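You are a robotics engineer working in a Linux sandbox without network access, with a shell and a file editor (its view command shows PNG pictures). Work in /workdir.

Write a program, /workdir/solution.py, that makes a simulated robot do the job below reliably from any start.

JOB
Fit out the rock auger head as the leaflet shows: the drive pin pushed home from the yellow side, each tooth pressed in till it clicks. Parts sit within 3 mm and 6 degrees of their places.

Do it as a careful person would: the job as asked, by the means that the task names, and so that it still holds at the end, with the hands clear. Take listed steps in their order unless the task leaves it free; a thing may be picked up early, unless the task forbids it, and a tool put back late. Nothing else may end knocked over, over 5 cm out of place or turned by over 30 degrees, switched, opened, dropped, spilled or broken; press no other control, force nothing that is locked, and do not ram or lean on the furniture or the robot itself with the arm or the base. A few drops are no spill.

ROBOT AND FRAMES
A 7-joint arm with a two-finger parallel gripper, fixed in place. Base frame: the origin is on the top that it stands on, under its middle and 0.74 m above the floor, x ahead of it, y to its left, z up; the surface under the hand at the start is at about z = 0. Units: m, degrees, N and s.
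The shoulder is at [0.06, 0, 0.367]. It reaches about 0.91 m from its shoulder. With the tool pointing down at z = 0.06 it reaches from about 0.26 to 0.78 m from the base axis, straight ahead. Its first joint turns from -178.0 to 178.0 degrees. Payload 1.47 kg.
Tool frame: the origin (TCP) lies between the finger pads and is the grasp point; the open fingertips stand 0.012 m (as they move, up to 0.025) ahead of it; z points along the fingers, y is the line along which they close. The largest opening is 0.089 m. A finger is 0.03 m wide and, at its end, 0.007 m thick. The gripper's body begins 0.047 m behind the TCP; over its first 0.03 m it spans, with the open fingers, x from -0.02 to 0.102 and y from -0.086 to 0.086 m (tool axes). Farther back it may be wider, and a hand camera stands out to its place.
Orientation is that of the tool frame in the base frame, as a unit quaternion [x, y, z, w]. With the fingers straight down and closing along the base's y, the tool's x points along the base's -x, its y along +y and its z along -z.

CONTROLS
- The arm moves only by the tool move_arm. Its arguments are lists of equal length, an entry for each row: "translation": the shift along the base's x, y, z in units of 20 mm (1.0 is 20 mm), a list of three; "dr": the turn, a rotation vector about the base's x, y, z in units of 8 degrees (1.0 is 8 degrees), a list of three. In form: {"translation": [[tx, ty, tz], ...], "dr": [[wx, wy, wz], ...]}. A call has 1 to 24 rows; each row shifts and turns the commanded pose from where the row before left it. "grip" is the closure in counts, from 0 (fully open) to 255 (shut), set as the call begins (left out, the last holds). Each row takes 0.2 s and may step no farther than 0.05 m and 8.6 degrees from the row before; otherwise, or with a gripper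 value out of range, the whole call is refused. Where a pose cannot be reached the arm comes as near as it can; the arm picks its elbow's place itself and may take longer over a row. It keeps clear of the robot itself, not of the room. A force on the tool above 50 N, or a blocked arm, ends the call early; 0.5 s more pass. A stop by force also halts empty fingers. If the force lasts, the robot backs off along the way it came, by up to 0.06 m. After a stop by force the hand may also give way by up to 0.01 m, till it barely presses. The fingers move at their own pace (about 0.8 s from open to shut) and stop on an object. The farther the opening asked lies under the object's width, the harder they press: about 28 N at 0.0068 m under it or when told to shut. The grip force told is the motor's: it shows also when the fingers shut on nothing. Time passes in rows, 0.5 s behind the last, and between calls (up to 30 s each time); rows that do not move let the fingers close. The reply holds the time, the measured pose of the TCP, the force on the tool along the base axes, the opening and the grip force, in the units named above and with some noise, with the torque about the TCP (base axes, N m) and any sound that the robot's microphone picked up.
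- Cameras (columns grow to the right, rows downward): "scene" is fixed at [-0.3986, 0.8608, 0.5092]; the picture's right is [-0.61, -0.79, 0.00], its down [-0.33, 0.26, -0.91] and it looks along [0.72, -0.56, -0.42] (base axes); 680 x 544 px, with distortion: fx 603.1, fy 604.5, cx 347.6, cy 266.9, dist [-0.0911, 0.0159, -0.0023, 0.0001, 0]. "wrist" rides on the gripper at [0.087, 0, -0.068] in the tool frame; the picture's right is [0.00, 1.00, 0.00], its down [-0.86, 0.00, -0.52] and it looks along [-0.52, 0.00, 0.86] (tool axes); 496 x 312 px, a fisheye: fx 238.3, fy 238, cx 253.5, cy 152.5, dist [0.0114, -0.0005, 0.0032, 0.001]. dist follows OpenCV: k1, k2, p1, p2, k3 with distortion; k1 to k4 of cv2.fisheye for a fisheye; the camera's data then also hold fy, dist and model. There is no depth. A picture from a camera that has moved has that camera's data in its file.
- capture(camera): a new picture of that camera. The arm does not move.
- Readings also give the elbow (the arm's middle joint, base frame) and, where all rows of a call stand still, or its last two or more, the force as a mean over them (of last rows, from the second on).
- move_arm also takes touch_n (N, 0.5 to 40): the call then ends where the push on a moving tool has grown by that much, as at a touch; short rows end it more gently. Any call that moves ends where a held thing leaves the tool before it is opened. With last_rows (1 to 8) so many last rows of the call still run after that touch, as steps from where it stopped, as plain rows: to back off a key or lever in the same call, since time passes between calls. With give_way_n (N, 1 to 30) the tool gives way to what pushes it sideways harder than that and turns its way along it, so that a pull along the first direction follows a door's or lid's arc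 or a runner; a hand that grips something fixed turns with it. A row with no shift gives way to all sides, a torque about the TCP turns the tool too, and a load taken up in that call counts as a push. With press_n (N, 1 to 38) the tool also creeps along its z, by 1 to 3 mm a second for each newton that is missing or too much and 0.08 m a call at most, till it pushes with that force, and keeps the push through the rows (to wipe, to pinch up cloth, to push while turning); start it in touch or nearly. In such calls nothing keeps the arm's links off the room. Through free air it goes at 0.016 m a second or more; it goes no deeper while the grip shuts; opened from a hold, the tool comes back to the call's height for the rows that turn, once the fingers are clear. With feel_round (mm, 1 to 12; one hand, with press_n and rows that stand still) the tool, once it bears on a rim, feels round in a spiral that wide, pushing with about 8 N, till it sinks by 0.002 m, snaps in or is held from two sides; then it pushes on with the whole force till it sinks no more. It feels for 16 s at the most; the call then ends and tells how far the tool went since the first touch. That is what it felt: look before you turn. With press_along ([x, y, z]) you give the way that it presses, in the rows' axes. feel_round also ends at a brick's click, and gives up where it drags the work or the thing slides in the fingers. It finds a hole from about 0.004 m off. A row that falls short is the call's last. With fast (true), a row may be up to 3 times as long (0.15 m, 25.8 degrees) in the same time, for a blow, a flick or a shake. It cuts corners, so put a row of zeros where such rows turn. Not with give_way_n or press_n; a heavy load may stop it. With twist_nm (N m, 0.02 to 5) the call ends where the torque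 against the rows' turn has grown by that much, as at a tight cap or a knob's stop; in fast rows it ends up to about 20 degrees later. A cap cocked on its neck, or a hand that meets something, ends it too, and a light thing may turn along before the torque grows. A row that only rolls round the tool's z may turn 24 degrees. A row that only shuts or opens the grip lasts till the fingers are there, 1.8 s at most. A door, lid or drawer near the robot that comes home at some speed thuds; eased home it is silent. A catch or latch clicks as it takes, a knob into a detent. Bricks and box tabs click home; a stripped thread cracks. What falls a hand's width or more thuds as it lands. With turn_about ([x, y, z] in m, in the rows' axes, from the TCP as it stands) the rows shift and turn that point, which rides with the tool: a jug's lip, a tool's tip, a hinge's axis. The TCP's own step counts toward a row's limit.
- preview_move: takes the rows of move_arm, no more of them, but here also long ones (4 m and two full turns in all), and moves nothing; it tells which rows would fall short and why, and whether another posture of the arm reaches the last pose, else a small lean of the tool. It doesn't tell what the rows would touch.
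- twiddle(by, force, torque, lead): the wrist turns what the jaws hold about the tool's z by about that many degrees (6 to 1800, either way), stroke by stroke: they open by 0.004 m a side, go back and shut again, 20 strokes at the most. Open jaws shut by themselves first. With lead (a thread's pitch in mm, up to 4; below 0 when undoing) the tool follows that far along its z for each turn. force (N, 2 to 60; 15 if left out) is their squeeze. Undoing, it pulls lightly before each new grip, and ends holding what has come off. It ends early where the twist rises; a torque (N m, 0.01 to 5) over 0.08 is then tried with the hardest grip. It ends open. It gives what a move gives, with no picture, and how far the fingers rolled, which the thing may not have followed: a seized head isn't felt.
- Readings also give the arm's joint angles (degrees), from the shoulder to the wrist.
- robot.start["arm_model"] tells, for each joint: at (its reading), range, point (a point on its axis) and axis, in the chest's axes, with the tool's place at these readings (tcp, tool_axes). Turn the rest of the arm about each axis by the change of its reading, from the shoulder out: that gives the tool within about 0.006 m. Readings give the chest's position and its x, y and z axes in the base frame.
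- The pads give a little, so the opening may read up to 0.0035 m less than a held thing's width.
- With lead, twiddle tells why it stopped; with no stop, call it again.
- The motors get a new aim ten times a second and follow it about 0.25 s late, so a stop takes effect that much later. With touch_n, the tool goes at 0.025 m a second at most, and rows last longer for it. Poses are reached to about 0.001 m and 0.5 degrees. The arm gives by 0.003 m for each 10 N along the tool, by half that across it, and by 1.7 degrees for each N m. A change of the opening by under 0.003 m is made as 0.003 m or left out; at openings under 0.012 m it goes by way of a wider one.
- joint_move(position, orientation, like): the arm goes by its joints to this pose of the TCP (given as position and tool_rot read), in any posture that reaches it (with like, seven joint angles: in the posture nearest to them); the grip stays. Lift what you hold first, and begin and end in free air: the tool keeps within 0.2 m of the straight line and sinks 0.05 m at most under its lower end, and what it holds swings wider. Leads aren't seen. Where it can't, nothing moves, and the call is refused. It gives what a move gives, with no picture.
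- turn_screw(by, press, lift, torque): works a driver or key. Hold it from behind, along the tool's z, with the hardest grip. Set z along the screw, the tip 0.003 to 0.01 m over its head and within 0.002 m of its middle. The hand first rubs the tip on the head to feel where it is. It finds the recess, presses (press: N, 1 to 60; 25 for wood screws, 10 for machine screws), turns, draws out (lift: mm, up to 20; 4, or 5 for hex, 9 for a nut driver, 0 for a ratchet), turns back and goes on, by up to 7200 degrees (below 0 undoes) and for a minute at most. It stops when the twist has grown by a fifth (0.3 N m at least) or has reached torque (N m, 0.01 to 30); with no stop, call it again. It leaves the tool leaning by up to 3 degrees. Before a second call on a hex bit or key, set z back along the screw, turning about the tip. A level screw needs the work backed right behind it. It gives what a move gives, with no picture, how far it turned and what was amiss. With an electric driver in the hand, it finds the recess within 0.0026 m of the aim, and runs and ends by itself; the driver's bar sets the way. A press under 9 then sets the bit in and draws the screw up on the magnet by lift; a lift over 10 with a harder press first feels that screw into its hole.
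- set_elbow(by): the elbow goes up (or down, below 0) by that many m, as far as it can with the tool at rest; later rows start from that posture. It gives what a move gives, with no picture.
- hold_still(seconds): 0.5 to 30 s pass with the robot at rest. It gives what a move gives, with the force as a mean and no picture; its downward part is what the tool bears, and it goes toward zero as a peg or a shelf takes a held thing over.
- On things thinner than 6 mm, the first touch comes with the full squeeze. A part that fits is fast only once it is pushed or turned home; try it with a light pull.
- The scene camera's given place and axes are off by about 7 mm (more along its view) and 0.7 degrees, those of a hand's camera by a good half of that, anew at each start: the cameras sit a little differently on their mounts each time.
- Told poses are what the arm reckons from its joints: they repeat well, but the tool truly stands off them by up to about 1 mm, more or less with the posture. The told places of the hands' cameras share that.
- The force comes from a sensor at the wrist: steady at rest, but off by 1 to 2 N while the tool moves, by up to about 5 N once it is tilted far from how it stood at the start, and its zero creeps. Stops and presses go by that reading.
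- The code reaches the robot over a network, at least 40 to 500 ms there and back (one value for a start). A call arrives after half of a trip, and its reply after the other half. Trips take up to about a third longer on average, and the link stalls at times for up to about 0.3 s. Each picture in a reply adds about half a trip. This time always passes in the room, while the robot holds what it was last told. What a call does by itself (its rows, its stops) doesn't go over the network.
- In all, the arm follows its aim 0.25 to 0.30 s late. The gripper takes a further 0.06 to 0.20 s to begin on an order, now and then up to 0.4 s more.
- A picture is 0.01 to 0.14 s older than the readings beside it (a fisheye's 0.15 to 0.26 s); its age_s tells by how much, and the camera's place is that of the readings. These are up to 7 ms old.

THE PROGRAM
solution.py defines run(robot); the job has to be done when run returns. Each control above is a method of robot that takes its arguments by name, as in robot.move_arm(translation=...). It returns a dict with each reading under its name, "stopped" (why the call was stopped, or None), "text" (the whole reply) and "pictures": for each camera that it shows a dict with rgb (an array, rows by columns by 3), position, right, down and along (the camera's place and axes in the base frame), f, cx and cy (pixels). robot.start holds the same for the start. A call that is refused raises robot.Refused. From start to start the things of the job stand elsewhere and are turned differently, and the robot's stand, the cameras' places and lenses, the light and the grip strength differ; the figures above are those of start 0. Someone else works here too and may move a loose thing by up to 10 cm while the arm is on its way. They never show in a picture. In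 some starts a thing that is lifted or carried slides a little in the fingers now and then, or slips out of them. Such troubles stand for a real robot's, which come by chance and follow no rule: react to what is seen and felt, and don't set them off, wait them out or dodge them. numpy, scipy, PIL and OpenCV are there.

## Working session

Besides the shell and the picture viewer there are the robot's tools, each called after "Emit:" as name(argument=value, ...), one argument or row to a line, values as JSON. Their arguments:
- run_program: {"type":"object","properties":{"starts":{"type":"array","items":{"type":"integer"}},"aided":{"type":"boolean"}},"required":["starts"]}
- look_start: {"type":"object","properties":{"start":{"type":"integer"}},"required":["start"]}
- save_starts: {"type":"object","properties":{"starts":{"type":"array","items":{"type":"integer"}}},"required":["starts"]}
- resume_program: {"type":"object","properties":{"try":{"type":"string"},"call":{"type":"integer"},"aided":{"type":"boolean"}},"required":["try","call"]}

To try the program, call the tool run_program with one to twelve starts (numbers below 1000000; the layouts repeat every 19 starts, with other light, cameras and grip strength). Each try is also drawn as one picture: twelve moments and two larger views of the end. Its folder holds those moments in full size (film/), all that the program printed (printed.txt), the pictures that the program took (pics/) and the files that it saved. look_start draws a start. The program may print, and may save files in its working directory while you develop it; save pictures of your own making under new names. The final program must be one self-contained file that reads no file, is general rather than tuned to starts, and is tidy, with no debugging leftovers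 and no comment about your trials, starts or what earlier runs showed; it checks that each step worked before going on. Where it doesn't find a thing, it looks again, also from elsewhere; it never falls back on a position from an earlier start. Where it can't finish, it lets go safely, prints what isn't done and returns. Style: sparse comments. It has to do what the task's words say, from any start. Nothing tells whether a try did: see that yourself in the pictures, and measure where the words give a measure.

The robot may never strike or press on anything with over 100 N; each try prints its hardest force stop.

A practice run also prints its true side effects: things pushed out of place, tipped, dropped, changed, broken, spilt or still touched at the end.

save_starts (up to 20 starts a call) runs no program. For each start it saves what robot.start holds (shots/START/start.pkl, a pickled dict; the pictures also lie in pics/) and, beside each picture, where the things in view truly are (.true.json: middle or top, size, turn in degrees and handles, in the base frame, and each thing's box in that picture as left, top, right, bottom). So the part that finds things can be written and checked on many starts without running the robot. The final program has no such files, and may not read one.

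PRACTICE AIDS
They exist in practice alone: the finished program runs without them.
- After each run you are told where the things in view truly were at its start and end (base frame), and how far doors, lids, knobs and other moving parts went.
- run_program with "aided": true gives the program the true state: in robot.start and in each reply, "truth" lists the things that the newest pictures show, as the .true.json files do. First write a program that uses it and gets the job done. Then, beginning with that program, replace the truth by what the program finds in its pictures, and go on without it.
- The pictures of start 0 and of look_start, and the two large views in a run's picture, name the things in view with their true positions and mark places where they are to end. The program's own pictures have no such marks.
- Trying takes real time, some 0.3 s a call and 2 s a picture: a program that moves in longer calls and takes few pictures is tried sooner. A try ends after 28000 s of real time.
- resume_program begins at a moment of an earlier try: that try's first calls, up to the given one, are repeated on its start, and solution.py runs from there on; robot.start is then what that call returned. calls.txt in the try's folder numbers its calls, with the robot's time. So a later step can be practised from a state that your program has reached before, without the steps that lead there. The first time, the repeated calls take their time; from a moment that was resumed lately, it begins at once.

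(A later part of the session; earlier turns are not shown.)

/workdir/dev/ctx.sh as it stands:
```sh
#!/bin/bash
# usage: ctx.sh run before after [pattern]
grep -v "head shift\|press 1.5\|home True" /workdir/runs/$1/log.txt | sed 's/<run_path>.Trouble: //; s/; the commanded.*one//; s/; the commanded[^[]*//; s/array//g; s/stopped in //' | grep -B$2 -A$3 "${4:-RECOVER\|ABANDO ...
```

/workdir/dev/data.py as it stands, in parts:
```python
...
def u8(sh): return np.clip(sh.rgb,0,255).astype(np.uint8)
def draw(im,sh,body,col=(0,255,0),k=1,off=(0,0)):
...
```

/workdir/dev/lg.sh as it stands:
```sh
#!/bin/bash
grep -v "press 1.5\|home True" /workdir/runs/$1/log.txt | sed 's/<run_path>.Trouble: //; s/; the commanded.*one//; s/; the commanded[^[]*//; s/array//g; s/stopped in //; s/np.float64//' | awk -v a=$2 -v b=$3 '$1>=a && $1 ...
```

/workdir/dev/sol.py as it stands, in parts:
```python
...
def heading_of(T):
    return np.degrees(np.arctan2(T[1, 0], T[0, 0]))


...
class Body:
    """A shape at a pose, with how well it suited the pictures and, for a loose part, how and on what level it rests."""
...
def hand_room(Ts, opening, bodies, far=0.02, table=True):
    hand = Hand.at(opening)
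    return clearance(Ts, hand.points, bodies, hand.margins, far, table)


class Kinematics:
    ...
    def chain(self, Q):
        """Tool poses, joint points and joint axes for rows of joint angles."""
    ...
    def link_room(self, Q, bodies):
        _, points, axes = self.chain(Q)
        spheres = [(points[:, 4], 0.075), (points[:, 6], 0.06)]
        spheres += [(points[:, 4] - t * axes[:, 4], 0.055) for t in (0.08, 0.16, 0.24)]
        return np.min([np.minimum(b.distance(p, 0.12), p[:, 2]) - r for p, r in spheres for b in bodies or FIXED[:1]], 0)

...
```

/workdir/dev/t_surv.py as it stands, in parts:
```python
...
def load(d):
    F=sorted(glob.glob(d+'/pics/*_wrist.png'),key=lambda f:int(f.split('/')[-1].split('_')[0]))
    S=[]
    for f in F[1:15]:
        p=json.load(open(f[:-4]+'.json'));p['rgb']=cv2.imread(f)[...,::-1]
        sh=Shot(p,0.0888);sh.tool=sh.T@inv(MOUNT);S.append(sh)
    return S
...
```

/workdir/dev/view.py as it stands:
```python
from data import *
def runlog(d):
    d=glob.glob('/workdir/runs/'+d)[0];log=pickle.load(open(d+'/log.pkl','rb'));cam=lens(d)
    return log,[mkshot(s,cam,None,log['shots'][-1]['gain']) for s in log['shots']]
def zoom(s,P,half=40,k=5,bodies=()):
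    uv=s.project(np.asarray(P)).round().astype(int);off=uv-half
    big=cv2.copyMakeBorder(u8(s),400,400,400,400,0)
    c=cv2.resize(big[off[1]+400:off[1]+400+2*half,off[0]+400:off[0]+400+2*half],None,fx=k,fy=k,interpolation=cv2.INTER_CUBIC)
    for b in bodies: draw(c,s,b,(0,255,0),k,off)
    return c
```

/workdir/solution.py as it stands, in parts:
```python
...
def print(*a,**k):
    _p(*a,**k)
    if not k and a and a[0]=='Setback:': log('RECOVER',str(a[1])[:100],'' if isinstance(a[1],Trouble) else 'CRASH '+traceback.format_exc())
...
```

Emit:
run_program(
  starts=[2001,2002,2003,2004,2005,2006,2007,2008,2009,2010],
  aided=true,
)

```text
start 2001: the program ran to its end; ended at 1009 s after 479 calls; force stops 0; side effects: none; picture: runs/021_start2001/film.png
truly, at the start (base frame, m): wear sleeve middle [0.708, 0.327, 0.019], turned 141.0 degrees; wear sleeve middle [0.375, 0.211, 0.019], turned 62.0 degrees; wear sleeve middle [0.427, 0.336, 0.019], turned 37.0 degrees; wear sleeve middle [0.465, 0.242, 0.019], turned 34.0 degrees; wear collar middle [0.333, 0.31, 0.005], turned 124.0 degrees; pilot point middle [0.285, 0.16, 0.043], turned 5.0 degrees; drive pin middle [0.247, 0.044, 0.007], turned -157.0 degrees; bullet tooth middle [0.372, -0.077, 0.014], turned -91.0 degrees; bullet tooth middle [0.341, 0.108, 0.014], turned 69.0 degrees; bullet tooth middle [0.633, 0.125, 0.014], turned 2.0 degrees; bullet tooth middle [0.228, -0.266, 0.014], turned 44.0 degrees
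truly, at the end (base frame, m): wear sleeve middle [0.449, -0.03, 0.111], turned 71.0 degrees; wear sleeve middle [0.485, 0.086, 0.111], turned 95.0 degrees; wear sleeve middle [0.542, 0.072, 0.111], turned 132.0 degrees; wear sleeve middle [0.392, -0.015, 0.111], turned 23.0 degrees; wear collar middle [0.468, 0.029, 0.097], turned 120.0 degrees; pilot point middle [0.467, 0.028, 0.145], turned 45.0 degrees; drive pin middle [0.461, 0.034, 0.122], turned -135.0 degrees; bullet tooth middle [0.458, -0.034, 0.138], turned -124.0 degrees; bullet tooth middle [0.538, 0.081, 0.138], turned -22.0 degrees; bullet tooth middle [0.396, -0.024, 0.138], turned 75.0 degrees; bullet tooth middle [0.475, 0.091, 0.138], turned -15.0 degrees; leaflet middle [0.606, -0.219, 0.133], turned -140.0 degrees
Setback: the wear sleeve was missed
Setback: a move was cut short: stopped in row 20: the held thing left the tool; the commanded pose is now the measured one
The auger head is fitted out.

start 2002: the program ran to its end; ended at 732 s after 353 calls; force stops 0; side effects: none; picture: runs/021_start2002/film.png
truly, at the start (base frame, m): wear sleeve middle [0.574, -0.261, 0.019], turned -6.0 degrees; wear sleeve middle [0.502, -0.191, 0.019], turned -29.0 degrees; wear sleeve middle [0.536, -0.401, 0.019], turned -30.0 degrees; wear sleeve middle [0.583, -0.204, 0.019], turned 77.0 degrees; wear collar middle [0.69, -0.093, 0.005], turned -31.0 degrees; pilot point middle [0.223, -0.442, 0.043], turned 146.0 degrees; drive pin middle [0.314, -0.098, 0.007], turned -170.0 degrees; bullet tooth middle [0.431, -0.078, 0.014], turned -111.0 degrees; bullet tooth middle [0.12, -0.194, 0.014], turned 100.0 degrees; bullet tooth middle [0.258, -0.346, 0.014], turned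 -177.0 degrees; bullet tooth middle [0.031, -0.32, 0.014], turned -174.0 degrees; leaflet middle [0.53, -0.562, 0.133], turned 176.0 degrees
truly, at the end (base frame, m): wear sleeve middle [0.316, -0.287, 0.111], turned -142.0 degrees; wear sleeve middle [0.454, -0.282, 0.111], turned 96.0 degrees; wear sleeve middle [0.484, -0.333, 0.111], turned 141.0 degrees; wear sleeve middle [0.346, -0.338, 0.111], turned -45.0 degrees; wear collar middle [0.4, -0.31, 0.097], turned 158.0 degrees; pilot point middle [0.4, -0.311, 0.145], turned 0.0 degrees; drive pin middle [0.4, -0.302, 0.122], turned -180.0 degrees; bullet tooth middle [0.312, -0.297, 0.138], turned 50.0 degrees; bullet tooth middle [0.451, -0.272, 0.138], turned 49.0 degrees; bullet tooth middle [0.349, -0.348, 0.138], turned 164.0 degrees; bullet tooth middle [0.487, -0.323, 0.138], turned -78.0 degrees; leaflet middle [0.53, -0.562, 0.133], turned 176.0 degrees
The auger head is fitted out.

start 2003: the program ran to its end; ended at 739 s after 395 calls; force stops 0; side effects: none; picture: runs/021_start2003/film.png
truly, at the start (base frame, m): wear sleeve middle [0.727, 0.328, 0.019], turned 71.0 degrees; wear sleeve middle [0.692, 0.256, 0.019], turned 4.0 degrees; wear sleeve middle [0.69, 0.171, 0.019], turned 39.0 degrees; wear sleeve middle [0.575, 0.349, 0.019], turned 143.0 degrees; wear collar middle [0.599, 0.268, 0.005], turned 56.0 degrees; pilot point middle [0.461, 0.265, 0.043], turned -136.0 degrees; drive pin middle [0.335, 0.187, 0.007], turned -129.0 degrees; bullet tooth middle [0.363, 0.047, 0.013], turned 58.0 degrees; bullet tooth middle [0.398, 0.015, 0.013], turned 88.0 degrees; bullet tooth middle [0.385, 0.201, 0.014], turned -122.0 degrees; bullet tooth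 middle [0.292, 0.084, 0.014], turned -97.0 degrees; leaflet middle [0.805, -0.021, 0.133], turned -135.0 degrees
truly, at the end (base frame, m): wear sleeve middle [0.555, 0.157, 0.111], turned -171.0 degrees; wear sleeve middle [0.612, 0.142, 0.111], turned -83.0 degrees; wear sleeve middle [0.519, 0.041, 0.111], turned 97.0 degrees; wear sleeve middle [0.462, 0.056, 0.111], turned 92.0 degrees; wear collar middle [0.538, 0.099, 0.097], turned 1.0 degrees; pilot point middle [0.538, 0.099, 0.145], turned -135.0 degrees; drive pin middle [0.532, 0.105, 0.122], turned -135.0 degrees; bullet tooth middle [0.546, 0.162, 0.138], turned -17.0 degrees; bullet tooth middle [0.529, 0.036, 0.138], turned -167.0 degrees; bullet tooth middle [0.608, 0.152, 0.138], turned -103.0 degrees; bullet tooth middle [0.466, 0.047, 0.138], turned 77.0 degrees; leaflet middle [0.805, -0.021, 0.133], turned -135.0 degrees
The auger head is fitted out.

start 2004: the program ran to its end; ended at 776 s after 407 calls; force stops 0; side effects: none; picture: runs/021_start2004/film.png
truly, at the start (base frame, m): wear sleeve middle [0.382, 0.602, 0.019], turned -146.0 degrees; wear sleeve middle [0.324, 0.498, 0.019], turned -158.0 degrees; wear sleeve middle [0.244, 0.675, 0.019], turned -31.0 degrees; wear sleeve middle [0.451, 0.483, 0.019], turned 158.0 degrees; wear collar middle [0.21, 0.455, 0.005], turned 164.0 degrees; pilot point middle [0.159, 0.542, 0.043], turned -94.0 degrees; drive pin middle [0.23, 0.263, 0.007], turned -121.0 degrees; bullet tooth middle [0.218, 0.02, 0.014], turned -124.0 degrees; bullet tooth middle [0.218, 0.359, 0.014], turned 55.0 degrees; bullet tooth middle [0.473, 0.124, 0.014], turned 170.0 degrees; bullet tooth middle [0.397, 0.214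, 0.014], turned 29.0 degrees
truly, at the end (base frame, m): wear sleeve middle [0.388, 0.296, 0.111], turned 22.0 degrees; wear sleeve middle [0.383, 0.434, 0.111], turned -113.0 degrees; wear sleeve middle [0.332, 0.404, 0.111], turned -82.0 degrees; wear sleeve middle [0.337, 0.267, 0.112], turned 102.0 degrees; wear collar middle [0.36, 0.35, 0.097], turned 154.0 degrees; pilot point middle [0.36, 0.35, 0.145], turned -90.0 degrees; drive pin middle [0.352, 0.35, 0.122], turned -90.0 degrees; bullet tooth middle [0.322, 0.401, 0.138], turned 7.0 degrees; bullet tooth middle [0.347, 0.263, 0.138], turned 99.0 degrees; bullet tooth middle [0.373, 0.437, 0.138], turned -8.0 degrees; bullet tooth middle [0.398, 0.299, 0.138], turned -158.0 degrees; leaflet middle [0.65, 0.346, 0.133], turned -94.0 degrees
The auger head is fitted out.

start 2005: the program ran to its end; ended at 929 s after 411 calls; force stops 0; side effects: none; picture: runs/021_start2005/film.png
truly, at the start (base frame, m): wear sleeve middle [0.381, 0.125, 0.019], turned 61.0 degrees; wear sleeve middle [0.194, -0.039, 0.019], turned -103.0 degrees; wear sleeve middle [0.226, -0.224, 0.019], turned -143.0 degrees; wear sleeve middle [0.357, -0.292, 0.019], turned -157.0 degrees; wear collar middle [0.338, 0.057, 0.005], turned -64.0 degrees; pilot point middle [0.244, -0.094, 0.043], turned -55.0 degrees; drive pin middle [0.32, -0.389, 0.007], turned -27.0 degrees; bullet tooth middle [0.47, -0.299, 0.014], turned -172.0 degrees; bullet tooth middle [0.726, -0.405, 0.014], turned 139.0 degrees; bullet tooth middle [0.275, -0.305, 0.014], turned 108.0 degrees; bullet tooth middle [0.563, -0.183, 0.014], turned 162.0 degrees
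truly, at the end (base frame, m): wear sleeve middle [0.353, -0.095, 0.111], turned -39.0 degrees; wear sleeve middle [0.454, -0.188, 0.111], turned 157.0 degrees; wear sleeve middle [0.439, -0.245, 0.111], turned 109.0 degrees; wear sleeve middle [0.338, -0.152, 0.111], turned -6.0 degrees; wear collar middle [0.397, -0.17, 0.097], turned 91.0 degrees; pilot point middle [0.396, -0.169, 0.145], turned 135.0 degrees; drive pin middle [0.39, -0.175, 0.122], turned -45.0 degrees; bullet tooth middle [0.333, -0.161, 0.138], turned 2.0 degrees; bullet tooth middle [0.343, -0.099, 0.138], turned -19.0 degrees; bullet tooth middle [0.449, -0.241, 0.138], turned -155.0 degrees; bullet tooth middle [0.459, -0.179, 0.138], turned -38.0 degrees; leaflet middle [0.631, -0.011, 0.133], turned -44.0 degrees
The auger head is fitted out.

start 2006: the program ran to its end; ended at 622 s after 362 calls; force stops 0; side effects: none; picture: runs/021_start2006/film.png
truly, at the start (base frame, m): wear sleeve middle [0.411, -0.37, 0.019], turned 124.0 degrees; wear sleeve middle [0.387, -0.287, 0.019], turned 25.0 degrees; wear sleeve middle [0.273, -0.358, 0.019], turned -174.0 degrees; wear sleeve middle [0.503, -0.287, 0.019], turned 77.0 degrees; wear collar middle [0.358, -0.015, 0.005], turned 49.0 degrees; pilot point middle [0.378, -0.129, 0.043], turned -100.0 degrees; drive pin middle [0.613, -0.217, 0.007], turned 19.0 degrees; bullet tooth middle [0.822, -0.233, 0.013], turned -152.0 degrees; bullet tooth middle [0.673, -0.044, 0.014], turned -139.0 degrees; bullet tooth middle [0.648, -0.37, 0.014], turned 102.0 degrees; bullet tooth middle [0.716, -0.319, 0.014], turned -177.0 degrees
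truly, at the end (base frame, m): wear sleeve middle [0.416, -0.117, 0.111], turned -171.0 degrees; wear sleeve middle [0.446, -0.168, 0.111], turned 154.0 degrees; wear sleeve middle [0.554, -0.111, 0.111], turned 159.0 degrees; wear sleeve middle [0.584, -0.162, 0.111], turned -97.0 degrees; wear collar middle [0.5, -0.14, 0.097], turned 79.0 degrees; pilot point middle [0.5, -0.139, 0.145], turned 0.0 degrees; drive pin middle [0.5, -0.148, 0.122], turned 0.0 degrees; bullet tooth middle [0.588, -0.153, 0.138], turned -126.0 degrees; bullet tooth middle [0.551, -0.102, 0.138], turned -89.0 degrees; bullet tooth middle [0.449, -0.178, 0.138], turned 72.0 degrees; bullet tooth middle [0.413, -0.127, 0.138], turned 48.0 degrees; leaflet middle [0.491, 0.153, 0.133], turned 1.0 degrees
The auger head is fitted out.

start 2007: the program ran to its end; ended at 1006 s after 463 calls; force stops 0; side effects: none; picture: runs/021_start2007/film.png
truly, at the start (base frame, m): wear sleeve middle [0.509, -0.245, 0.019], turned 140.0 degrees; wear sleeve middle [0.618, 0.072, 0.019], turned -44.0 degrees; wear sleeve middle [0.64, -0.256, 0.019], turned -67.0 degrees; wear sleeve middle [0.778, -0.015, 0.019], turned -144.0 degrees; wear collar middle [0.645, -0.14, 0.005], turned 137.0 degrees; pilot point middle [0.302, -0.175, 0.043], turned 51.0 degrees; drive pin middle [0.459, 0.097, 0.007], turned 155.0 degrees; bullet tooth middle [0.258, 0.191, 0.014], turned -31.0 degrees; bullet tooth middle [0.557, 0.029, 0.014], turned 28.0 degrees; bullet tooth middle [0.369, 0.03, 0.013], turned -57.0 degrees; bullet tooth middle [0.381, 0.177, 0.014], turned 129.0 degrees; leaflet middle [0.27, -0.344, 0.133], turned 137.0 degrees
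truly, at the end (base frame, m): wear sleeve middle [0.395, -0.095, 0.112], turned -119.0 degrees; wear sleeve middle [0.511, -0.131, 0.111], turned 111.0 degrees; wear sleeve middle [0.496, -0.188, 0.111], turned -67.0 degrees; wear sleeve middle [0.409, -0.038, 0.111], turned 23.0 degrees; wear collar middle [0.452, -0.113, 0.097], turned 102.0 degrees; pilot point middle [0.452, -0.114, 0.145], turned -45.0 degrees; drive pin middle [0.458, -0.108, 0.122], turned 135.0 degrees; bullet tooth middle [0.505, -0.184, 0.138], turned -176.0 degrees; bullet tooth middle [0.515, -0.122, 0.138], turned 101.0 degrees; bullet tooth middle [0.39, -0.104, 0.138], turned 74.0 degrees; bullet tooth middle [0.4, -0.042, 0.138], turned 63.0 degrees; leaflet middle [0.27, -0.344, 0.133], turned 137.0 degrees
Setback: a move was cut short: stopped in row 6: the held thing left the tool; the commanded pose is now the measured one
Setback: a move was cut short: stopped in row 5: the held thing left the tool; the commanded pose is now the measured one
Setback: the wear sleeve was missed
Setback: a move was cut short: stopped in row 16: the held thing left the tool; the commanded pose is now the measured one
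The auger head is fitted out.

start 2008: the program ran to its end; ended at 858 s after 499 calls; force stops 0; side effects: none; picture: runs/021_start2008/film.png
truly, at the start (base frame, m): wear sleeve middle [0.044, 0.327, 0.019], turned 19.0 degrees; wear sleeve middle [0.211, 0.329, 0.019], turned 144.0 degrees; wear sleeve middle [0.207, 0.416, 0.019], turned 35.0 degrees; wear sleeve middle [0.101, 0.374, 0.019], turned 86.0 degrees; wear collar middle [0.353, 0.193, 0.005], turned -169.0 degrees; pilot point middle [0.279, 0.759, 0.043], turned -41.0 degrees; drive pin middle [0.447, 0.498, 0.007], turned 54.0 degrees; bullet tooth middle [0.332, 0.425, 0.014], turned 145.0 degrees; bullet tooth middle [0.362, 0.632, 0.014], turned -127.0 degrees; bullet tooth middle [0.519, 0.479, 0.014], turned -135.0 degrees; bullet tooth middle [0.575, 0.584, 0.014], turned 105.0 degrees; leaflet middle [0.04, 0.644, 0.133], turned 42.0 degrees
truly, at the end (base frame, m): wear sleeve middle [0.258, 0.595, 0.111], turned -90.0 degrees; wear sleeve middle [0.316, 0.58, 0.111], turned -64.0 degrees; wear sleeve middle [0.222, 0.479, 0.111], turned -85.0 degrees; wear sleeve middle [0.165, 0.494, 0.111], turned -171.0 degrees; wear collar middle [0.241, 0.538, 0.097], turned 40.0 degrees; pilot point middle [0.24, 0.538, 0.145], turned -135.0 degrees; drive pin middle [0.246, 0.531, 0.122], turned 43.0 degrees; bullet tooth middle [0.312, 0.59, 0.138], turned -68.0 degrees; bullet tooth middle [0.249, 0.6, 0.138], turned -49.0 degrees; bullet tooth middle [0.232, 0.475, 0.138], turned 166.0 degrees; bullet tooth middle [0.169, 0.485, 0.138], turned 125.0 degrees; leaflet middle [0.04, 0.644, 0.133], turned 42.0 degrees
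Setback: a move was cut short: stopped in row 10: the held thing left the tool; the commanded pose is now the measured one
Setback: a move was cut short: stopped in row 6: the held thing left the tool; the commanded pose is now the measured one
Setback: a move was cut short: stopped in row 8: the held thing left the tool; the commanded pose is now the measured one
Setback: a move was cut short: stopped in row 4: the held thing left the tool; the commanded pose is now the measured one
The auger head is fitted out.

start 2009: the program ran to its end; ended at 686 s after 351 calls; force stops 0; side effects: none; picture: runs/021_start2009/film.png
truly, at the start (base frame, m): wear sleeve middle [0.147, 0.725, 0.019], turned -74.0 degrees; wear sleeve middle [0.238, 0.331, 0.019], turned 127.0 degrees; wear sleeve middle [0.151, 0.447, 0.019], turned -118.0 degrees; wear sleeve middle [0.343, 0.709, 0.019], turned 124.0 degrees; wear collar middle [0.246, 0.628, 0.005], turned -27.0 degrees; pilot point middle [0.439, 0.314, 0.043], turned -32.0 degrees; drive pin middle [0.145, 0.316, 0.007], turned -52.0 degrees; bullet tooth middle [0.054, 0.432, 0.014], turned -55.0 degrees; bullet tooth middle [0.457, 0.211, 0.014], turned -154.0 degrees; bullet tooth middle [0.359, 0.307, 0.014], turned -70.0 degrees; bullet tooth middle [0.355, 0.068, 0.014], turned 111.0 degrees; leaflet middle [0.604, 0.407, 0.133], turned -90.0 degrees
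truly, at the end (base frame, m): wear sleeve middle [0.287, 0.366, 0.111], turned -126.0 degrees; wear sleeve middle [0.282, 0.504, 0.111], turned -96.0 degrees; wear sleeve middle [0.333, 0.534, 0.111], turned -170.0 degrees; wear sleeve middle [0.338, 0.396, 0.111], turned 52.0 degrees; wear collar middle [0.31, 0.45, 0.097], turned -37.0 degrees; pilot point middle [0.31, 0.45, 0.145], turned 90.0 degrees; drive pin middle [0.302, 0.45, 0.122], turned -89.0 degrees; bullet tooth middle [0.297, 0.363, 0.138], turned -159.0 degrees; bullet tooth middle [0.323, 0.537, 0.138], turned -5.0 degrees; bullet tooth middle [0.272, 0.501, 0.138], turned 98.0 degrees; bullet tooth middle [0.348, 0.399, 0.138], turned 176.0 degrees; leaflet middle [0.604, 0.407, 0.133], turned -90.0 degrees
The auger head is fitted out.

start 2010: the program ran to its end; ended at 741 s after 402 calls; force stops 0; side effects: none; picture: runs/021_start2010/film.png
truly, at the start (base frame, m): wear sleeve middle [0.552, 0.444, 0.019], turned 42.0 degrees; wear sleeve middle [0.429, 0.4, 0.019], turned 140.0 degrees; wear sleeve middle [0.665, 0.137, 0.019], turned 72.0 degrees; wear sleeve middle [0.529, 0.334, 0.019], turned 128.0 degrees; wear collar middle [0.679, 0.319, 0.005], turned 116.0 degrees; pilot point middle [0.286, 0.104, 0.043], turned 81.0 degrees; drive pin middle [0.355, 0.198, 0.007], turned -155.0 degrees; bullet tooth middle [0.487, -0.097, 0.014], turned -71.0 degrees; bullet tooth middle [0.469, 0.028, 0.014], turned -21.0 degrees; bullet tooth middle [0.347, 0.31, 0.014], turned 44.0 degrees; bullet tooth middle [0.455, 0.282, 0.014], turned 26.0 degrees
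truly, at the end (base frame, m): wear sleeve middle [0.519, 0.112, 0.111], turned -39.0 degrees; wear sleeve middle [0.462, 0.127, 0.111], turned 51.0 degrees; wear sleeve middle [0.556, 0.228, 0.111], turned -155.0 degrees; wear sleeve middle [0.612, 0.213, 0.111], turned -114.0 degrees; wear collar middle [0.538, 0.169, 0.097], turned 60.0 degrees; pilot point middle [0.538, 0.169, 0.145], turned 45.0 degrees; drive pin middle [0.531, 0.175, 0.122], turned -134.0 degrees; bullet tooth middle [0.466, 0.117, 0.138], turned -140.0 degrees; bullet tooth middle [0.529, 0.107, 0.138], turned -93.0 degrees; bullet tooth middle [0.546, 0.233, 0.138], turned -91.0 degrees; bullet tooth middle [0.608, 0.222, 0.138], turned -51.0 degrees; leaflet middle [0.814, 0.003, 0.133], turned -121.0 degrees
Setback: a move was cut short: stopped in row 4: the held thing left the tool; the commanded pose is now the measured one
Setback: a move was cut short: stopped in row 6: the held thing left the tool; the commanded pose is now the measured one
Setback: a move was cut short: stopped in row 19: the held thing left the tool; the commanded pose is now the measured one
The auger head is fitted out.
```

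```bash
cd /workdir/dev; cp sol.py ../solution.py; cat t_moved.py | head -30; python - <<'E'
import pickle
log=pickle.load(open('/workdir/runs/021_start2010/log.pkl','rb'));last=None
for i,s in enumerate(log['shots']):
    for t in s['truth'] or []:
        if t['name']=='leaflet' and (t['centre'],t['yaw'])!=last: last=(t['centre'],t['yaw']);print(i,s['t'],last,t['tilt'])
E
./ctx.sh 021_start2010 3 3 "left the tool" | grep -v "POSTURE\|holes"
```

```text
import pickle,sys,glob,numpy as np,re
for d in sorted(glob.glob('/workdir/runs/'+sys.argv[1])):
    log=pickle.load(open(d+'/log.pkl','rb'));last=None;S=log['shots']
    for i,x in enumerate(S):
        for t in x['truth'] or []:
            if t['name']=='leaflet':
                if last and np.linalg.norm(np.subtract(t['centre'],last[1]))>0.0015: print(d[14:],'LEAFLET',last,'->',(i,x['t']),t['centre'])
                last=((i,x['t']),t['centre'])
    txt=open(d+'/log.txt').read().split('\n')
    for k,l in enumerate(txt):
        if 'was missed' in l or 'in the way' in l:
            i=[int(m) for m in re.findall(r'looked #(\d+)',' '.join(txt[:k]))][-1]
            a,b=S[i],S[i+1];p=[m for m in txt[:k] if 'PICK' in m][-1]
            P=np.array([float(v) for v in re.search(r'\[(.*?)\]',p).group(1).split()])
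            def near(s):
                c=[t for t in s['truth'] if p.split()[2] in t['name']];c.sort(key=lambda t:np.linalg.norm(t['centre']-P));return c[0]['centre'] if c else None
            print(d[14:],p.strip(),'| at look',near(a),'next',near(b),[m.strip() for m in txt[k-2:k] if 'touch' in m])
0 5.2 ([0.773, 0.031, 0.133], -135.0) 0
53 568.8 ([0.814, 0.003, 0.133], -121.0) 0
  32.5 SURVEY 11
  32.5 PICK collar [0.68 0.32 0.01] lean 0t w56 cost 0.0
  51.6    looked #7 True 0.5mm 0.0deg  11
  61.8    STOPPED row 4: the held thing left the tool [0.68 0.32 0.05] 0.0323
  61.8 RECOVER a move was cut short: row 4: the held thing left the tool
  72.2 SEARCHED ('collar', ([0.68, 0.32, 0.03])) True #8 [(([0.68, 0.32, 0.01]), 0)]
  72.2 PICK collar [0.68 0.32 0.01] lean 0t w56 cost 0.0
--
 464.5    in hand #44 [-0.4 -0.1 -0.4] [-0.   0.9 -0. ] 0.42 25 w26.0
 464.5 INSERT tooth 10 cost 0.3 short 0
 468.8    HEARD thud
 468.8    STOPPED row 6: the held thing left the tool [ 0.48 -0.04  0.16] 0.0
 468.8 RECOVER a move was cut short: row 6: the held thing left the tool
 475.9 SEARCHED ('tooth', ([ 0.45, -0.11,  0.11])) True #45 [(([0.35, 0.31, 0.01]), 93), (([0.47, 0.03, 0.01]), 93), (([ 0.52, -0.  ,  0.01]), 93)]
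 475.9 PICK tooth [ 0.52 -0.    0.01] lean 60t w25 cost 0.6
 483.9    looked #46 True 0.2mm 0.1deg  3
--
 556.6    in hand #52 [-0.5 -0.  -0.5] [0.  1.1 0. ] 0.49 23 w26.0
 556.6 INSERT tooth 9 cost 0.4 short 0
 563.2    HEARD thud
 563.2    STOPPED row 19: the held thing left the tool [0.52 0.05 0.21] 0.0
 563.2 RECOVER a move was cut short: row 19: the held thing left the tool
 568.8 SEARCHED ('tooth', ([0.47, 0.01, 0.21])) True #53 [(([0.35, 0.31, 0.01]), 93), (([ 0.44, -0.11,  0.01]), 93)]
 568.8 PICK tooth [ 0.44 -0.11  0.01] lean 60t w25 cost 0.5
 579.7    looked #54 True 0.5mm 0.2deg  2
```

```bash
cd /workdir/dev; ./lg.sh 021_start2010 484 570 | grep -v "head shift\|holes" | cut -c1-120; python - <<'E'
from view import *
log,S=runlog('021_start2010')
for i in range(44,54): print(i,log['shots'][i]['t'],[ (t['centre'],t['yaw']) for t in log['shots'][i]['truth'] if t['name']=='leaflet'],end='; ')
ims=[]
for i in (50,51,52,53):
    s=log['shots'][i];im=u8(S[i]).copy()
    for k,T in s['bodies']:
        if k=='leaflet': draw(im,S[i],Body(k,T))
    ims.append(cv2.resize(im,(372,234)))
cv2.imwrite('/workdir/tmp/a.png',np.hstack(ims)[...,::-1])
D=pickle.load(open('/workdir/runs/021_start2010/routes.pkl','rb'));kin=Kinematics(D['start'])
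for r in D['routes'][-6:]:
    L=[Body(k,T) for k,T in r['bodies'] if k=='leaflet'];Ts=kin.chain(r['Q'])[0]
    print(r['kind'],Ts[0,:3,3],Ts[-1,:3,3],'zmax %.2f'%Ts[:,2,3].max(),'hand-leaflet %.3f'%hand_room(Ts,r['opening'],L,0.15,False).min(),'link %.3f'%kin.link_room(r['Q'],L).min())
print(L[0].T[:3,3],heading_of(L[0].T))
E
```

```text
 495.7    in hand #47 [-0.6 -0.3 -0.5] [-0.   0.6 -0. ] 0.52 27 w26.0
 495.7 INSERT tooth 10 cost 0.4 short 0
 505.2    in hand #48 [0.2 0.  0.1] [0.  0.3 0. ] 0.57 33 w26.0
 509.6    touch True p[-0.4  0.2  2.3] r[ 0.2 -0.3 -0. ] F[0. 2. 0.] w26.0
 512.7    press 25  p[-1.1  1.   0.7] r[-0.1 -2.7 -0.6] F[-1. -1. 23.] w26.0
 519.4    standing tooth #49 4.5
 519.4    home False
 519.4 DRIVE tooth 10
 530.2    touch True p[ 0.2 -0.   1.6] r[-0.1  0.2 -0.1] F[-0. -0. -0.] w0.0
 533.9    HEARD snap
 533.9    press 38  p[-0.2  0.1 -0.1] r[ 1.6 -0.5  0.3] F[-4. -5. 39.] w0.0
 538.2 PICK tooth [0.47 0.03 0.01] lean 60t w25 cost 0.6
 544.9    looked #51 True 0.5mm 0.0deg  2
 556.6    in hand #52 [-0.5 -0.  -0.5] [0.  1.1 0. ] 0.49 23 w26.0
 556.6 INSERT tooth 9 cost 0.4 short 0
 563.2    HEARD thud
 563.2    STOPPED row 19: the held thing left the tool [0.52 0.05 0.21] 0.0
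 563.2 RECOVER a move was cut short: row 19: the held thing left the tool
 568.8 SEARCHED ('tooth', ([0.47, 0.01, 0.21])) True #53 [(([0.35, 0.31, 0.01]), 93), (([ 0.44, -0.11,  0.01]), 93)]
 568.8 PICK tooth [ 0.44 -0.11  0.01] lean 60t w25 cost 0.5
44 464.5 [([0.773, 0.031, 0.133], -135.0)]; 45 475.9 [([0.773, 0.031, 0.133], -135.0)]; 46 483.9 [([0.773, 0.031, 0.133], -135.0)]; 47 495.7 [([0.773, 0.031, 0.133], -135.0)]; 48 505.2 [([0.773, 0.031, 0.133], -135.0)]; 49 519.4 [([0.773, 0.031, 0.133], -135.0)]; 50 526.5 [([0.773, 0.031, 0.133], -135.0)]; 51 544.9 [([0.773, 0.031, 0.133], -135.0)]; 52 556.6 [([0.773, 0.031, 0.133], -135.0)]; 53 568.8 [([0.814, 0.003, 0.133], -121.0)]; tooth [ 0.46 -0.1   0.12] [0.47 0.11 0.2 ] zmax 0.25 hand-leaflet 0.067 link 0.045
tooth [ 0.49 -0.03  0.12] [0.47 0.11 0.2 ] zmax 0.25 hand-leaflet 0.077 link 0.045
tooth [ 0.46 -0.02  0.12] [0.53 0.1  0.2 ] zmax 0.21 hand-leaflet 0.086 link 0.045
tooth [ 0.45 -0.07  0.12] [0.53 0.1  0.2 ] zmax 0.25 hand-leaflet 0.079 link 0.045
tooth [0.36 0.32 0.11] [0.41 0.36 0.11] zmax 0.11 hand-leaflet 0.145 link 0.045
tooth [0.42 0.32 0.12] [0.54 0.23 0.2 ] zmax 0.45 hand-leaflet 0.145 link 0.045
[0.7 0.1 0. ] 134.84548521697494
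```

View /workdir/tmp/a.png

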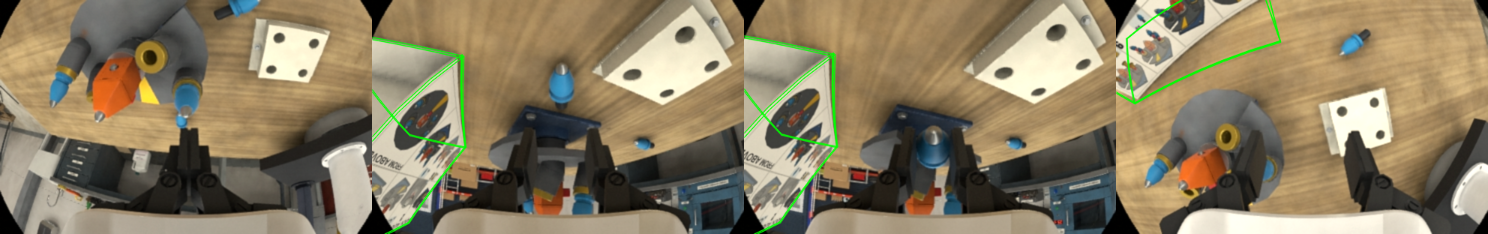

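```bash
cd /workdir; ls; wc -l src/* solution.py; cmp solution.py dev/sol.py && echo same; cat dev/build.sh dev/mk.sh
```

```text
__pycache__
dev
pics
runs
shots
solution.py
src
start0
tmp
   188 src/p1_geometry.py
    45 src/p2_shapes.py
   322 src/p3_arm.py
   322 src/p4_vision.py
   190 src/p5_finding.py
   216 src/p6_scene.py
   295 src/p7_plan.py
   340 src/p8_job.py
  1918 solution.py
  3836 total
same
#!/bin/bash
cd /workdir/src; cat p?_*.py > ../dev/sol.py
#!/bin/bash
cd /workdir/dev; ./build.sh; cat sol.py hook.py $1 > ../solution.py; python3 -m py_compile ../solution.py; python3 -m pyflakes sol.py 2>/dev/null
```

```bash
cd /workdir; cat src/p8_job*
```

```text
# ---------------------------------------------------------------- the job

SEATED = 0.0025
INSERTIONS = 4


class Seat(Body):
    """A part's place on the head, and what is known of the part in it."""
    clicked = home = doubted = False
    pushes = 0


class Job:
    def __init__(self, robot):
        self.robot, self.arm = robot, Arm(robot)
        self.scene = Scene(robot, self.arm)
        self.planner = Planner(self.arm, self.scene)
        self.held = self.G = self.width = self.last_seen = None
        self.attempts, self.way_out, self.seats = 0, [], []
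        self.slides = collections.Counter()

    def open_seats(self, kind):
        return [seat for seat in self.seats if seat.kind == kind and seat not in self.scene.fitted]

    def unfinished(self):
        left = {kind: n - sum(seat.kind == kind and seat.home for seat in self.seats) for kind, n in COUNTS.items()}
        return ['%d x %s' % (n, NAMES[kind]) for kind, n in left.items() if n]

    def work(self):
        self.persist(self.scene.survey, 3)
        self.seats = [Seat(kind, self.scene.head.T @ S) for kind in COUNTS for S in SEATS[kind]]
        for _ in range(3):
            for kind, count in COUNTS.items():
                self.persist(lambda: self.fit_all(kind), 8 + 4 * count)
            if self.persist(self.inspect, 2):
                return

    def persist(self, step, tries):
        """Runs a step, backing out and beginning anew after each setback."""
        for attempt in range(tries):
            try:
                if attempt:
                    self.recover()
                return step()
            except Stuck:
                raise
            except Exception as trouble:
                print('Setback:', trouble)
        raise Stuck('too many setbacks')

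    def fit_all(self, kind):
        for _ in range(10 + 8 * COUNTS[kind]):
            unsure = [seat for seat in self.scene.fitted if not seat.home and seat.pushes < 4]
            if self.held:
                self.deliver(kind)
            elif unsure:
                self.drive_home(unsure[0])
            elif self.open_seats(kind):
                self.fetch(kind)
            else:
                return
        raise Stuck('no headway with the ' + NAMES[kind])

    def inspect(self):
        """Looks at the finished head; the pilot point and the teeth vouch for what lies under them."""
        shots, fine = self.scene.seat_views(), True
        for seat in self.seats:
            if seat.kind in ('pilot', 'pin', 'tooth') and seat.home and not seat.doubted:
                gap = self.scene.standing_out(seat, shots)
                if gap is None or gap > 0.004:
                    seat.home, seat.doubted, seat.pushes, fine = False, True, 0, False
        return fine

    def withdraw(self):
        """Sets down what is still held and takes the hand well clear."""
        self.recover()
        if self.held:
            self.deliver(None)
        if self.scene.head:
            self.scene.view(self.scene.head.T[:3, 3], 0.45)

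    def recover(self):
        """Backs out of where the hand is, letting go of what holds it there, and notes a part that is gone."""
        arm = self.arm
        arm.settle()
        if self.held and arm.opening < 0.004:
            self.last_seen, self.held = (self.held.kind, arm.wake), None
        if not self.way_out and hand_room(arm.T[None], arm.opening, self.scene.bodies())[0] < 0.01:
            self.way_out = [shifted(arm.aim, 0.04 * EZ)]
        if self.way_out and arm.touch(self.way_out, 20, 0.005) and arm.reply['stopped']:
            if self.held:
                self.last_seen, self.held = (self.held.kind, arm.T[:3, 3]), None
            arm.grip(arm.opening + 0.008)
            arm.touch(self.way_out, 20, 0.005)
        self.way_out = []

    def leave(self, **options):
        self.arm.go(self.way_out, 0.01, **options)
        self.way_out = []

    # -- taking up

    def fetch(self, kind):
        scene = self.scene
        if self.last_seen and scene.missing(self.last_seen[0]):
            self.retrieve(*self.last_seen)
        elif any(part.kind == kind for part in scene.loose):
            stop = self.planner.pick(kind, self.open_seats(kind))
            if stop.stroke is not None:
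                self.sweep(stop)
            elif self.approach(stop):
                self.take(stop)
        elif not self.retrieve(kind) and not self.retrieve(kind, scene.head.middle):
            raise Stuck('the %s was not found' % NAMES[kind])

    def retrieve(self, kind, near=None):
        """Looks for a lost part, also in the seats if it was lost near them."""
        scene, self.last_seen = self.scene, None
        self.arm.grip(0.06)
        if near is not None and np.linalg.norm((near - scene.head.middle)[:2]) < 0.11:
            shots = scene.seat_views()
            for seat in self.open_seats(kind):
                if not seat.pushes and scene.standing_out(seat, shots) is not None:
                    scene.fitted.append(seat)
                    return True
        return scene.search(kind, near)

    def approach(self, stop):
        """Goes over the part and looks; tells whether the grip is still good."""
        arm, scene, part = self.arm, self.scene, stop.part
        planned, self.last_seen = part.T, (part.kind, part.middle)
        arm.grip(stop.opening)
        self.reach(stop, 'empty')
        if part not in scene.update([scene.shoot()], part.middle, 0.2) and part in scene.loose:
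            scene.update([scene.view(part.middle, 0.24)], part.middle, 0.2)
            if part in scene.loose and apart(part.T, planned)[0] < 0.005:
                self.reach(stop, 'empty')
        shift, turn = apart(part.T, planned)
        if part not in scene.loose or shift > 0.005 or turn > 8:
            return False
        stop.T = part.T @ stop.G
        path = np.concatenate([stop.T[None], along(stop.T, stop.ways['empty'])])
        if hand_room(path, stop.opening, scene.bodies(part), table=False).min() < 0.0003:
            self.planner.failed.append(stop.T)
            return False
        return True

    def reach(self, stop, way):
        """Travels to where the way to a stop begins."""
        path = stop.path(way)[::-1]
        load = apply(inv(self.G), self.held.shape.points) if self.held else None
        try:
            self.arm.travel(stop.postures[way], path[0], self.scene.bodies(), load)
            if not self.arm.allows(path[1:] + [stop.T]):
                raise Trouble('the arm cannot reach in there')
        except Trouble:
            if not self.held or self.holding():
                self.planner.failed.append(stop.T)
            raise

    def take(self, stop):
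        arm, part = self.arm, stop.part
        self.scene.loose.remove(part)
        self.way_out = stop.path('empty')
        if arm.touch(self.way_out[::-1] + [stop.T], 7, 0.005) and apart(arm.T, stop.T)[0] > 0.0025:
            self.planner.failed.append(stop.T)
            raise Trouble('something is in the way of the fingers')
        arm.grip(0)
        if abs(arm.opening - stop.width) > 0.0045:
            arm.grip(stop.opening)
            self.planner.failed.append(stop.T)
            raise Trouble('the %s was missed' % NAMES[part.kind])
        self.held, self.G, self.width, self.attempts = part, squared(inv(part.T) @ arm.T), arm.opening, 0
        self.way_out = stop.path('loaded')
        self.leave(touch_n=15)
        self.look_in_hand()

    def sweep(self, stop):
        arm, part = self.arm, stop.part
        arm.grip(0)
        self.reach(stop, 'empty')
        self.planner.failed.append(stop.T)
        self.scene.loose.remove(part)
        self.last_seen, self.way_out = (part.kind, part.middle + stop.stroke), stop.path('empty')
        arm.touch(self.way_out[-2::-1] + [stop.T], 6, 0.005)
        if apart(arm.T, stop.T)[0] < 0.004:
            arm.touch([shifted(arm.aim, stop.stroke)], 10, 0.005)
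            self.way_out = [shifted(arm.aim, shift) for shift in stop.ways['empty']]
        self.leave()

    def holding(self):
        return abs(self.arm.opening - self.width) < 0.004

    def look_in_hand(self):
        """Measures how the held part sits in the fingers; returns the picture."""
        part = self.held
        if not self.holding():
            raise Trouble('the %s has slipped out' % NAMES[part.kind])
        shot = self.scene.shoot()
        part.T = shot.tool @ inv(self.G)
        astray = fit_held(part, shot, self.scene.bodies())
        self.G, self.width = inv(part.T) @ shot.tool, shot.opening
        if astray and self.attempts <= INSERTIONS and self.slides[part.kind] < 2 * COUNTS[part.kind]:
            self.slides[part.kind] += 1
            self.attempts = INSERTIONS
            raise Trouble('the %s sits askew in the fingers' % NAMES[part.kind])
        return shot

    # -- putting in

    def deliver(self, kind):
        """Fits the held part if that can be done, else sets it down."""
        part, seats = self.held, self.open_seats(kind) if self.held.kind == kind else []
        grip, stop = Grip(part.kind, self.G, self.width), None
        self.attempts += 1
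        if self.arm.opening < 0.004:
            raise Trouble('the %s has slipped out' % NAMES[part.kind])
        if self.holding() and seats and self.attempts <= INSERTIONS:
            stop, seat = self.planner.put(grip, seats)
            if stop:
                return self.insert(stop, seat)
        if self.holding() and self.attempts <= INSERTIONS + 3:
            stop = self.planner.set_down(part, grip, seats)
        return self.set_down(stop) if stop else self.abandon()

    def carry(self, stop):
        """Carries the part to a stop and looks; returns the picture and how the tool has shifted on the part."""
        before = self.G
        self.reach(stop, 'loaded')
        shot = self.look_in_hand()
        shift, turn = apart(before, self.G)
        if shift > 0.004 or turn > 7:
            raise Trouble('the %s has slid in the fingers' % NAMES[self.held.kind])
        return shot, inv(before) @ self.G

    def let_go(self, stop):
        self.arm.grip(stop.opening)
        self.held, self.way_out = None, [shifted(self.arm.aim, shift) for shift in stop.ways['empty']]
        self.leave()

    def set_down(self, stop):
        arm, scene, part = self.arm, self.scene, self.held
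        stop.T = stop.T @ self.carry(stop)[1]
        self.way_out = stop.path('loaded')
        arm.touch(self.way_out[-2::-1] + [stop.T, shifted(stop.T, -(ALOFT + 0.004) * EZ)], 3, 0.004)
        if not self.holding() or apart(arm.T, stop.T)[0] > 0.009:
            self.planner.failed.append(stop.T)
            raise Trouble('the %s did not come down on the table' % NAMES[part.kind])
        part.T, part.spread, part.floor = stop.rest.T, ON_TOP, 0.0
        scene.loose.append(part)
        self.last_seen = (part.kind, part.middle)
        self.let_go(stop)
        scene.update([scene.shoot()], part.middle, 0.2)

    def abandon(self):
        """Lowers the held part on a free place, however it sits in the fingers, and lets go."""
        arm, part = self.arm, self.held
        poses = [pose(place + 0.12 * EZ, spin(EZ * a) @ DOWN) for place in self.planner.places() for a in range(0, 360, 45)]
        if poses:
            with contextlib.suppress(NoWay):
                self.scene.visit(np.array(poses), np.arange(len(poses)) // 8 * 0.3, apply(inv(self.G), part.shape.points))
        self.way_out = [arm.aim]
        arm.touch([shifted(arm.aim, (0.028 - arm.aim[2, 3]) * EZ)], 3, 0.004)
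        arm.grip(arm.opening + 0.02)
        self.last_seen, self.held = (part.kind, arm.T[:3, 3]), None
        self.leave()

    def head_shift(self, shot):
        """Where the head seems to be from this posture of the arm, against where it was found."""
        head = Body('head', self.scene.head.T)
        fit([head], [(1, 1, 1, 0, 0, 0)], [shot], self.scene.fitted + [self.held] * bool(self.held), (3, 2, 1.5))
        return head.middle - self.scene.head.middle

    def insert(self, stop, seat):
        arm, kind, axis, depth = self.arm, seat.kind, seat.axis, DEPTHS[seat.kind]
        shot, slide = self.carry(stop)
        T = shifted(stop.T @ slide, seat.middle - stop.part.middle + self.head_shift(shot))

        def gap():
            if not self.holding():
                raise Trouble('the %s has slipped out' % NAMES[kind])
            return (arm.T[:3, 3] - T[:3, 3]) @ axis

        self.way_out, clicks = [shifted(T, (depth + HOVER) * axis)], arm.clicks
        arm.touch(self.way_out + [shifted(T, -0.003 * axis)])
        if gap() > 0.004:
            arm.press(-axis, 10, 1.6 + 50 * min(gap(), 0.06), give_way_n=2)
            if gap() > 0.008:
                arm.press(-axis, 14, 1, feel_round=4)
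                arm.press(-axis, 12, 1.6 + 50 * np.clip(gap(), 0, 0.06), give_way_n=2)
            arm.ease(-axis)
        if gap() > 0.4 * depth:
            self.way_out = [shifted(arm.aim, (depth + HOVER - gap()) * axis)]
            raise Trouble('the %s did not go in' % NAMES[kind])
        if kind == 'tooth' and arm.clicks == clicks:
            arm.press(-axis, 25, 2.4, give_way_n=4)
            arm.ease(-axis)
        self.scene.fitted.append(seat)
        seat.clicked, seat.pushes, felt = arm.clicks > clicks, 0, gap()
        self.let_go(stop)
        seen = self.scene.standing_out(seat, [self.scene.shoot()])
        if seen is not None and kind != 'pin':
            seat.home = seat.clicked if kind == 'tooth' else max(felt, seen - 0.001) < SEATED

    def drive_home(self, seat):
        """Pushes on a part's end with the fingertips, which also feel how deep it sits."""
        arm, scene, axis = self.arm, self.scene, seat.axis
        seat.pushes += 1
        stop = self.planner.best_stop(seat, pushing_grips(seat.kind), True)
        if stop is None:
            raise Trouble('the end of the %s cannot be reached' % NAMES[seat.kind])
        arm.grip(stop.width)
        self.reach(stop, 'loaded')
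        T = shifted(stop.T, self.head_shift(scene.shoot()))
        self.way_out, clicks = stop.path('loaded'), arm.clicks
        if not arm.touch([shifted(T, -0.006 * axis)], 4, 0.004):
            scene.fitted.remove(seat)
            seat.clicked, self.last_seen = False, (seat.kind, seat.middle)
            raise Trouble('the %s is not in its seat' % NAMES[seat.kind])
        seat.clicked &= (arm.T[:3, 3] - T[:3, 3]) @ axis < 0.003
        tight = seat.kind == 'tooth' and not seat.clicked
        arm.press(-axis, 38 if tight or seat.pushes > 1 else 20, 3, give_way_n=5)
        if tight and arm.clicks == clicks:
            arm.send([shifted(arm.aim, -d * axis) for d in (0.001, 0.002, 0.0025, 0.0025)])
        gap = (arm.T[:3, 3] - T[:3, 3]) @ axis
        arm.ease(-axis)
        self.leave()
        seat.clicked |= arm.clicks > clicks
        seat.home = (seat.clicked or gap < 0 < seat.pushes - 1) if seat.kind == 'tooth' else gap < SEATED


def run(robot):
    job = Job(robot)
    try:
        job.work()
    except Stuck as reason:
        print('Stopped:', reason)
    with contextlib.suppress(Stuck):
        job.persist(job.withdraw, 8)
    print('Not done: ' + ', '.join(job.unfinished()) if job.unfinished() else 'The auger head is fitted out.')
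```

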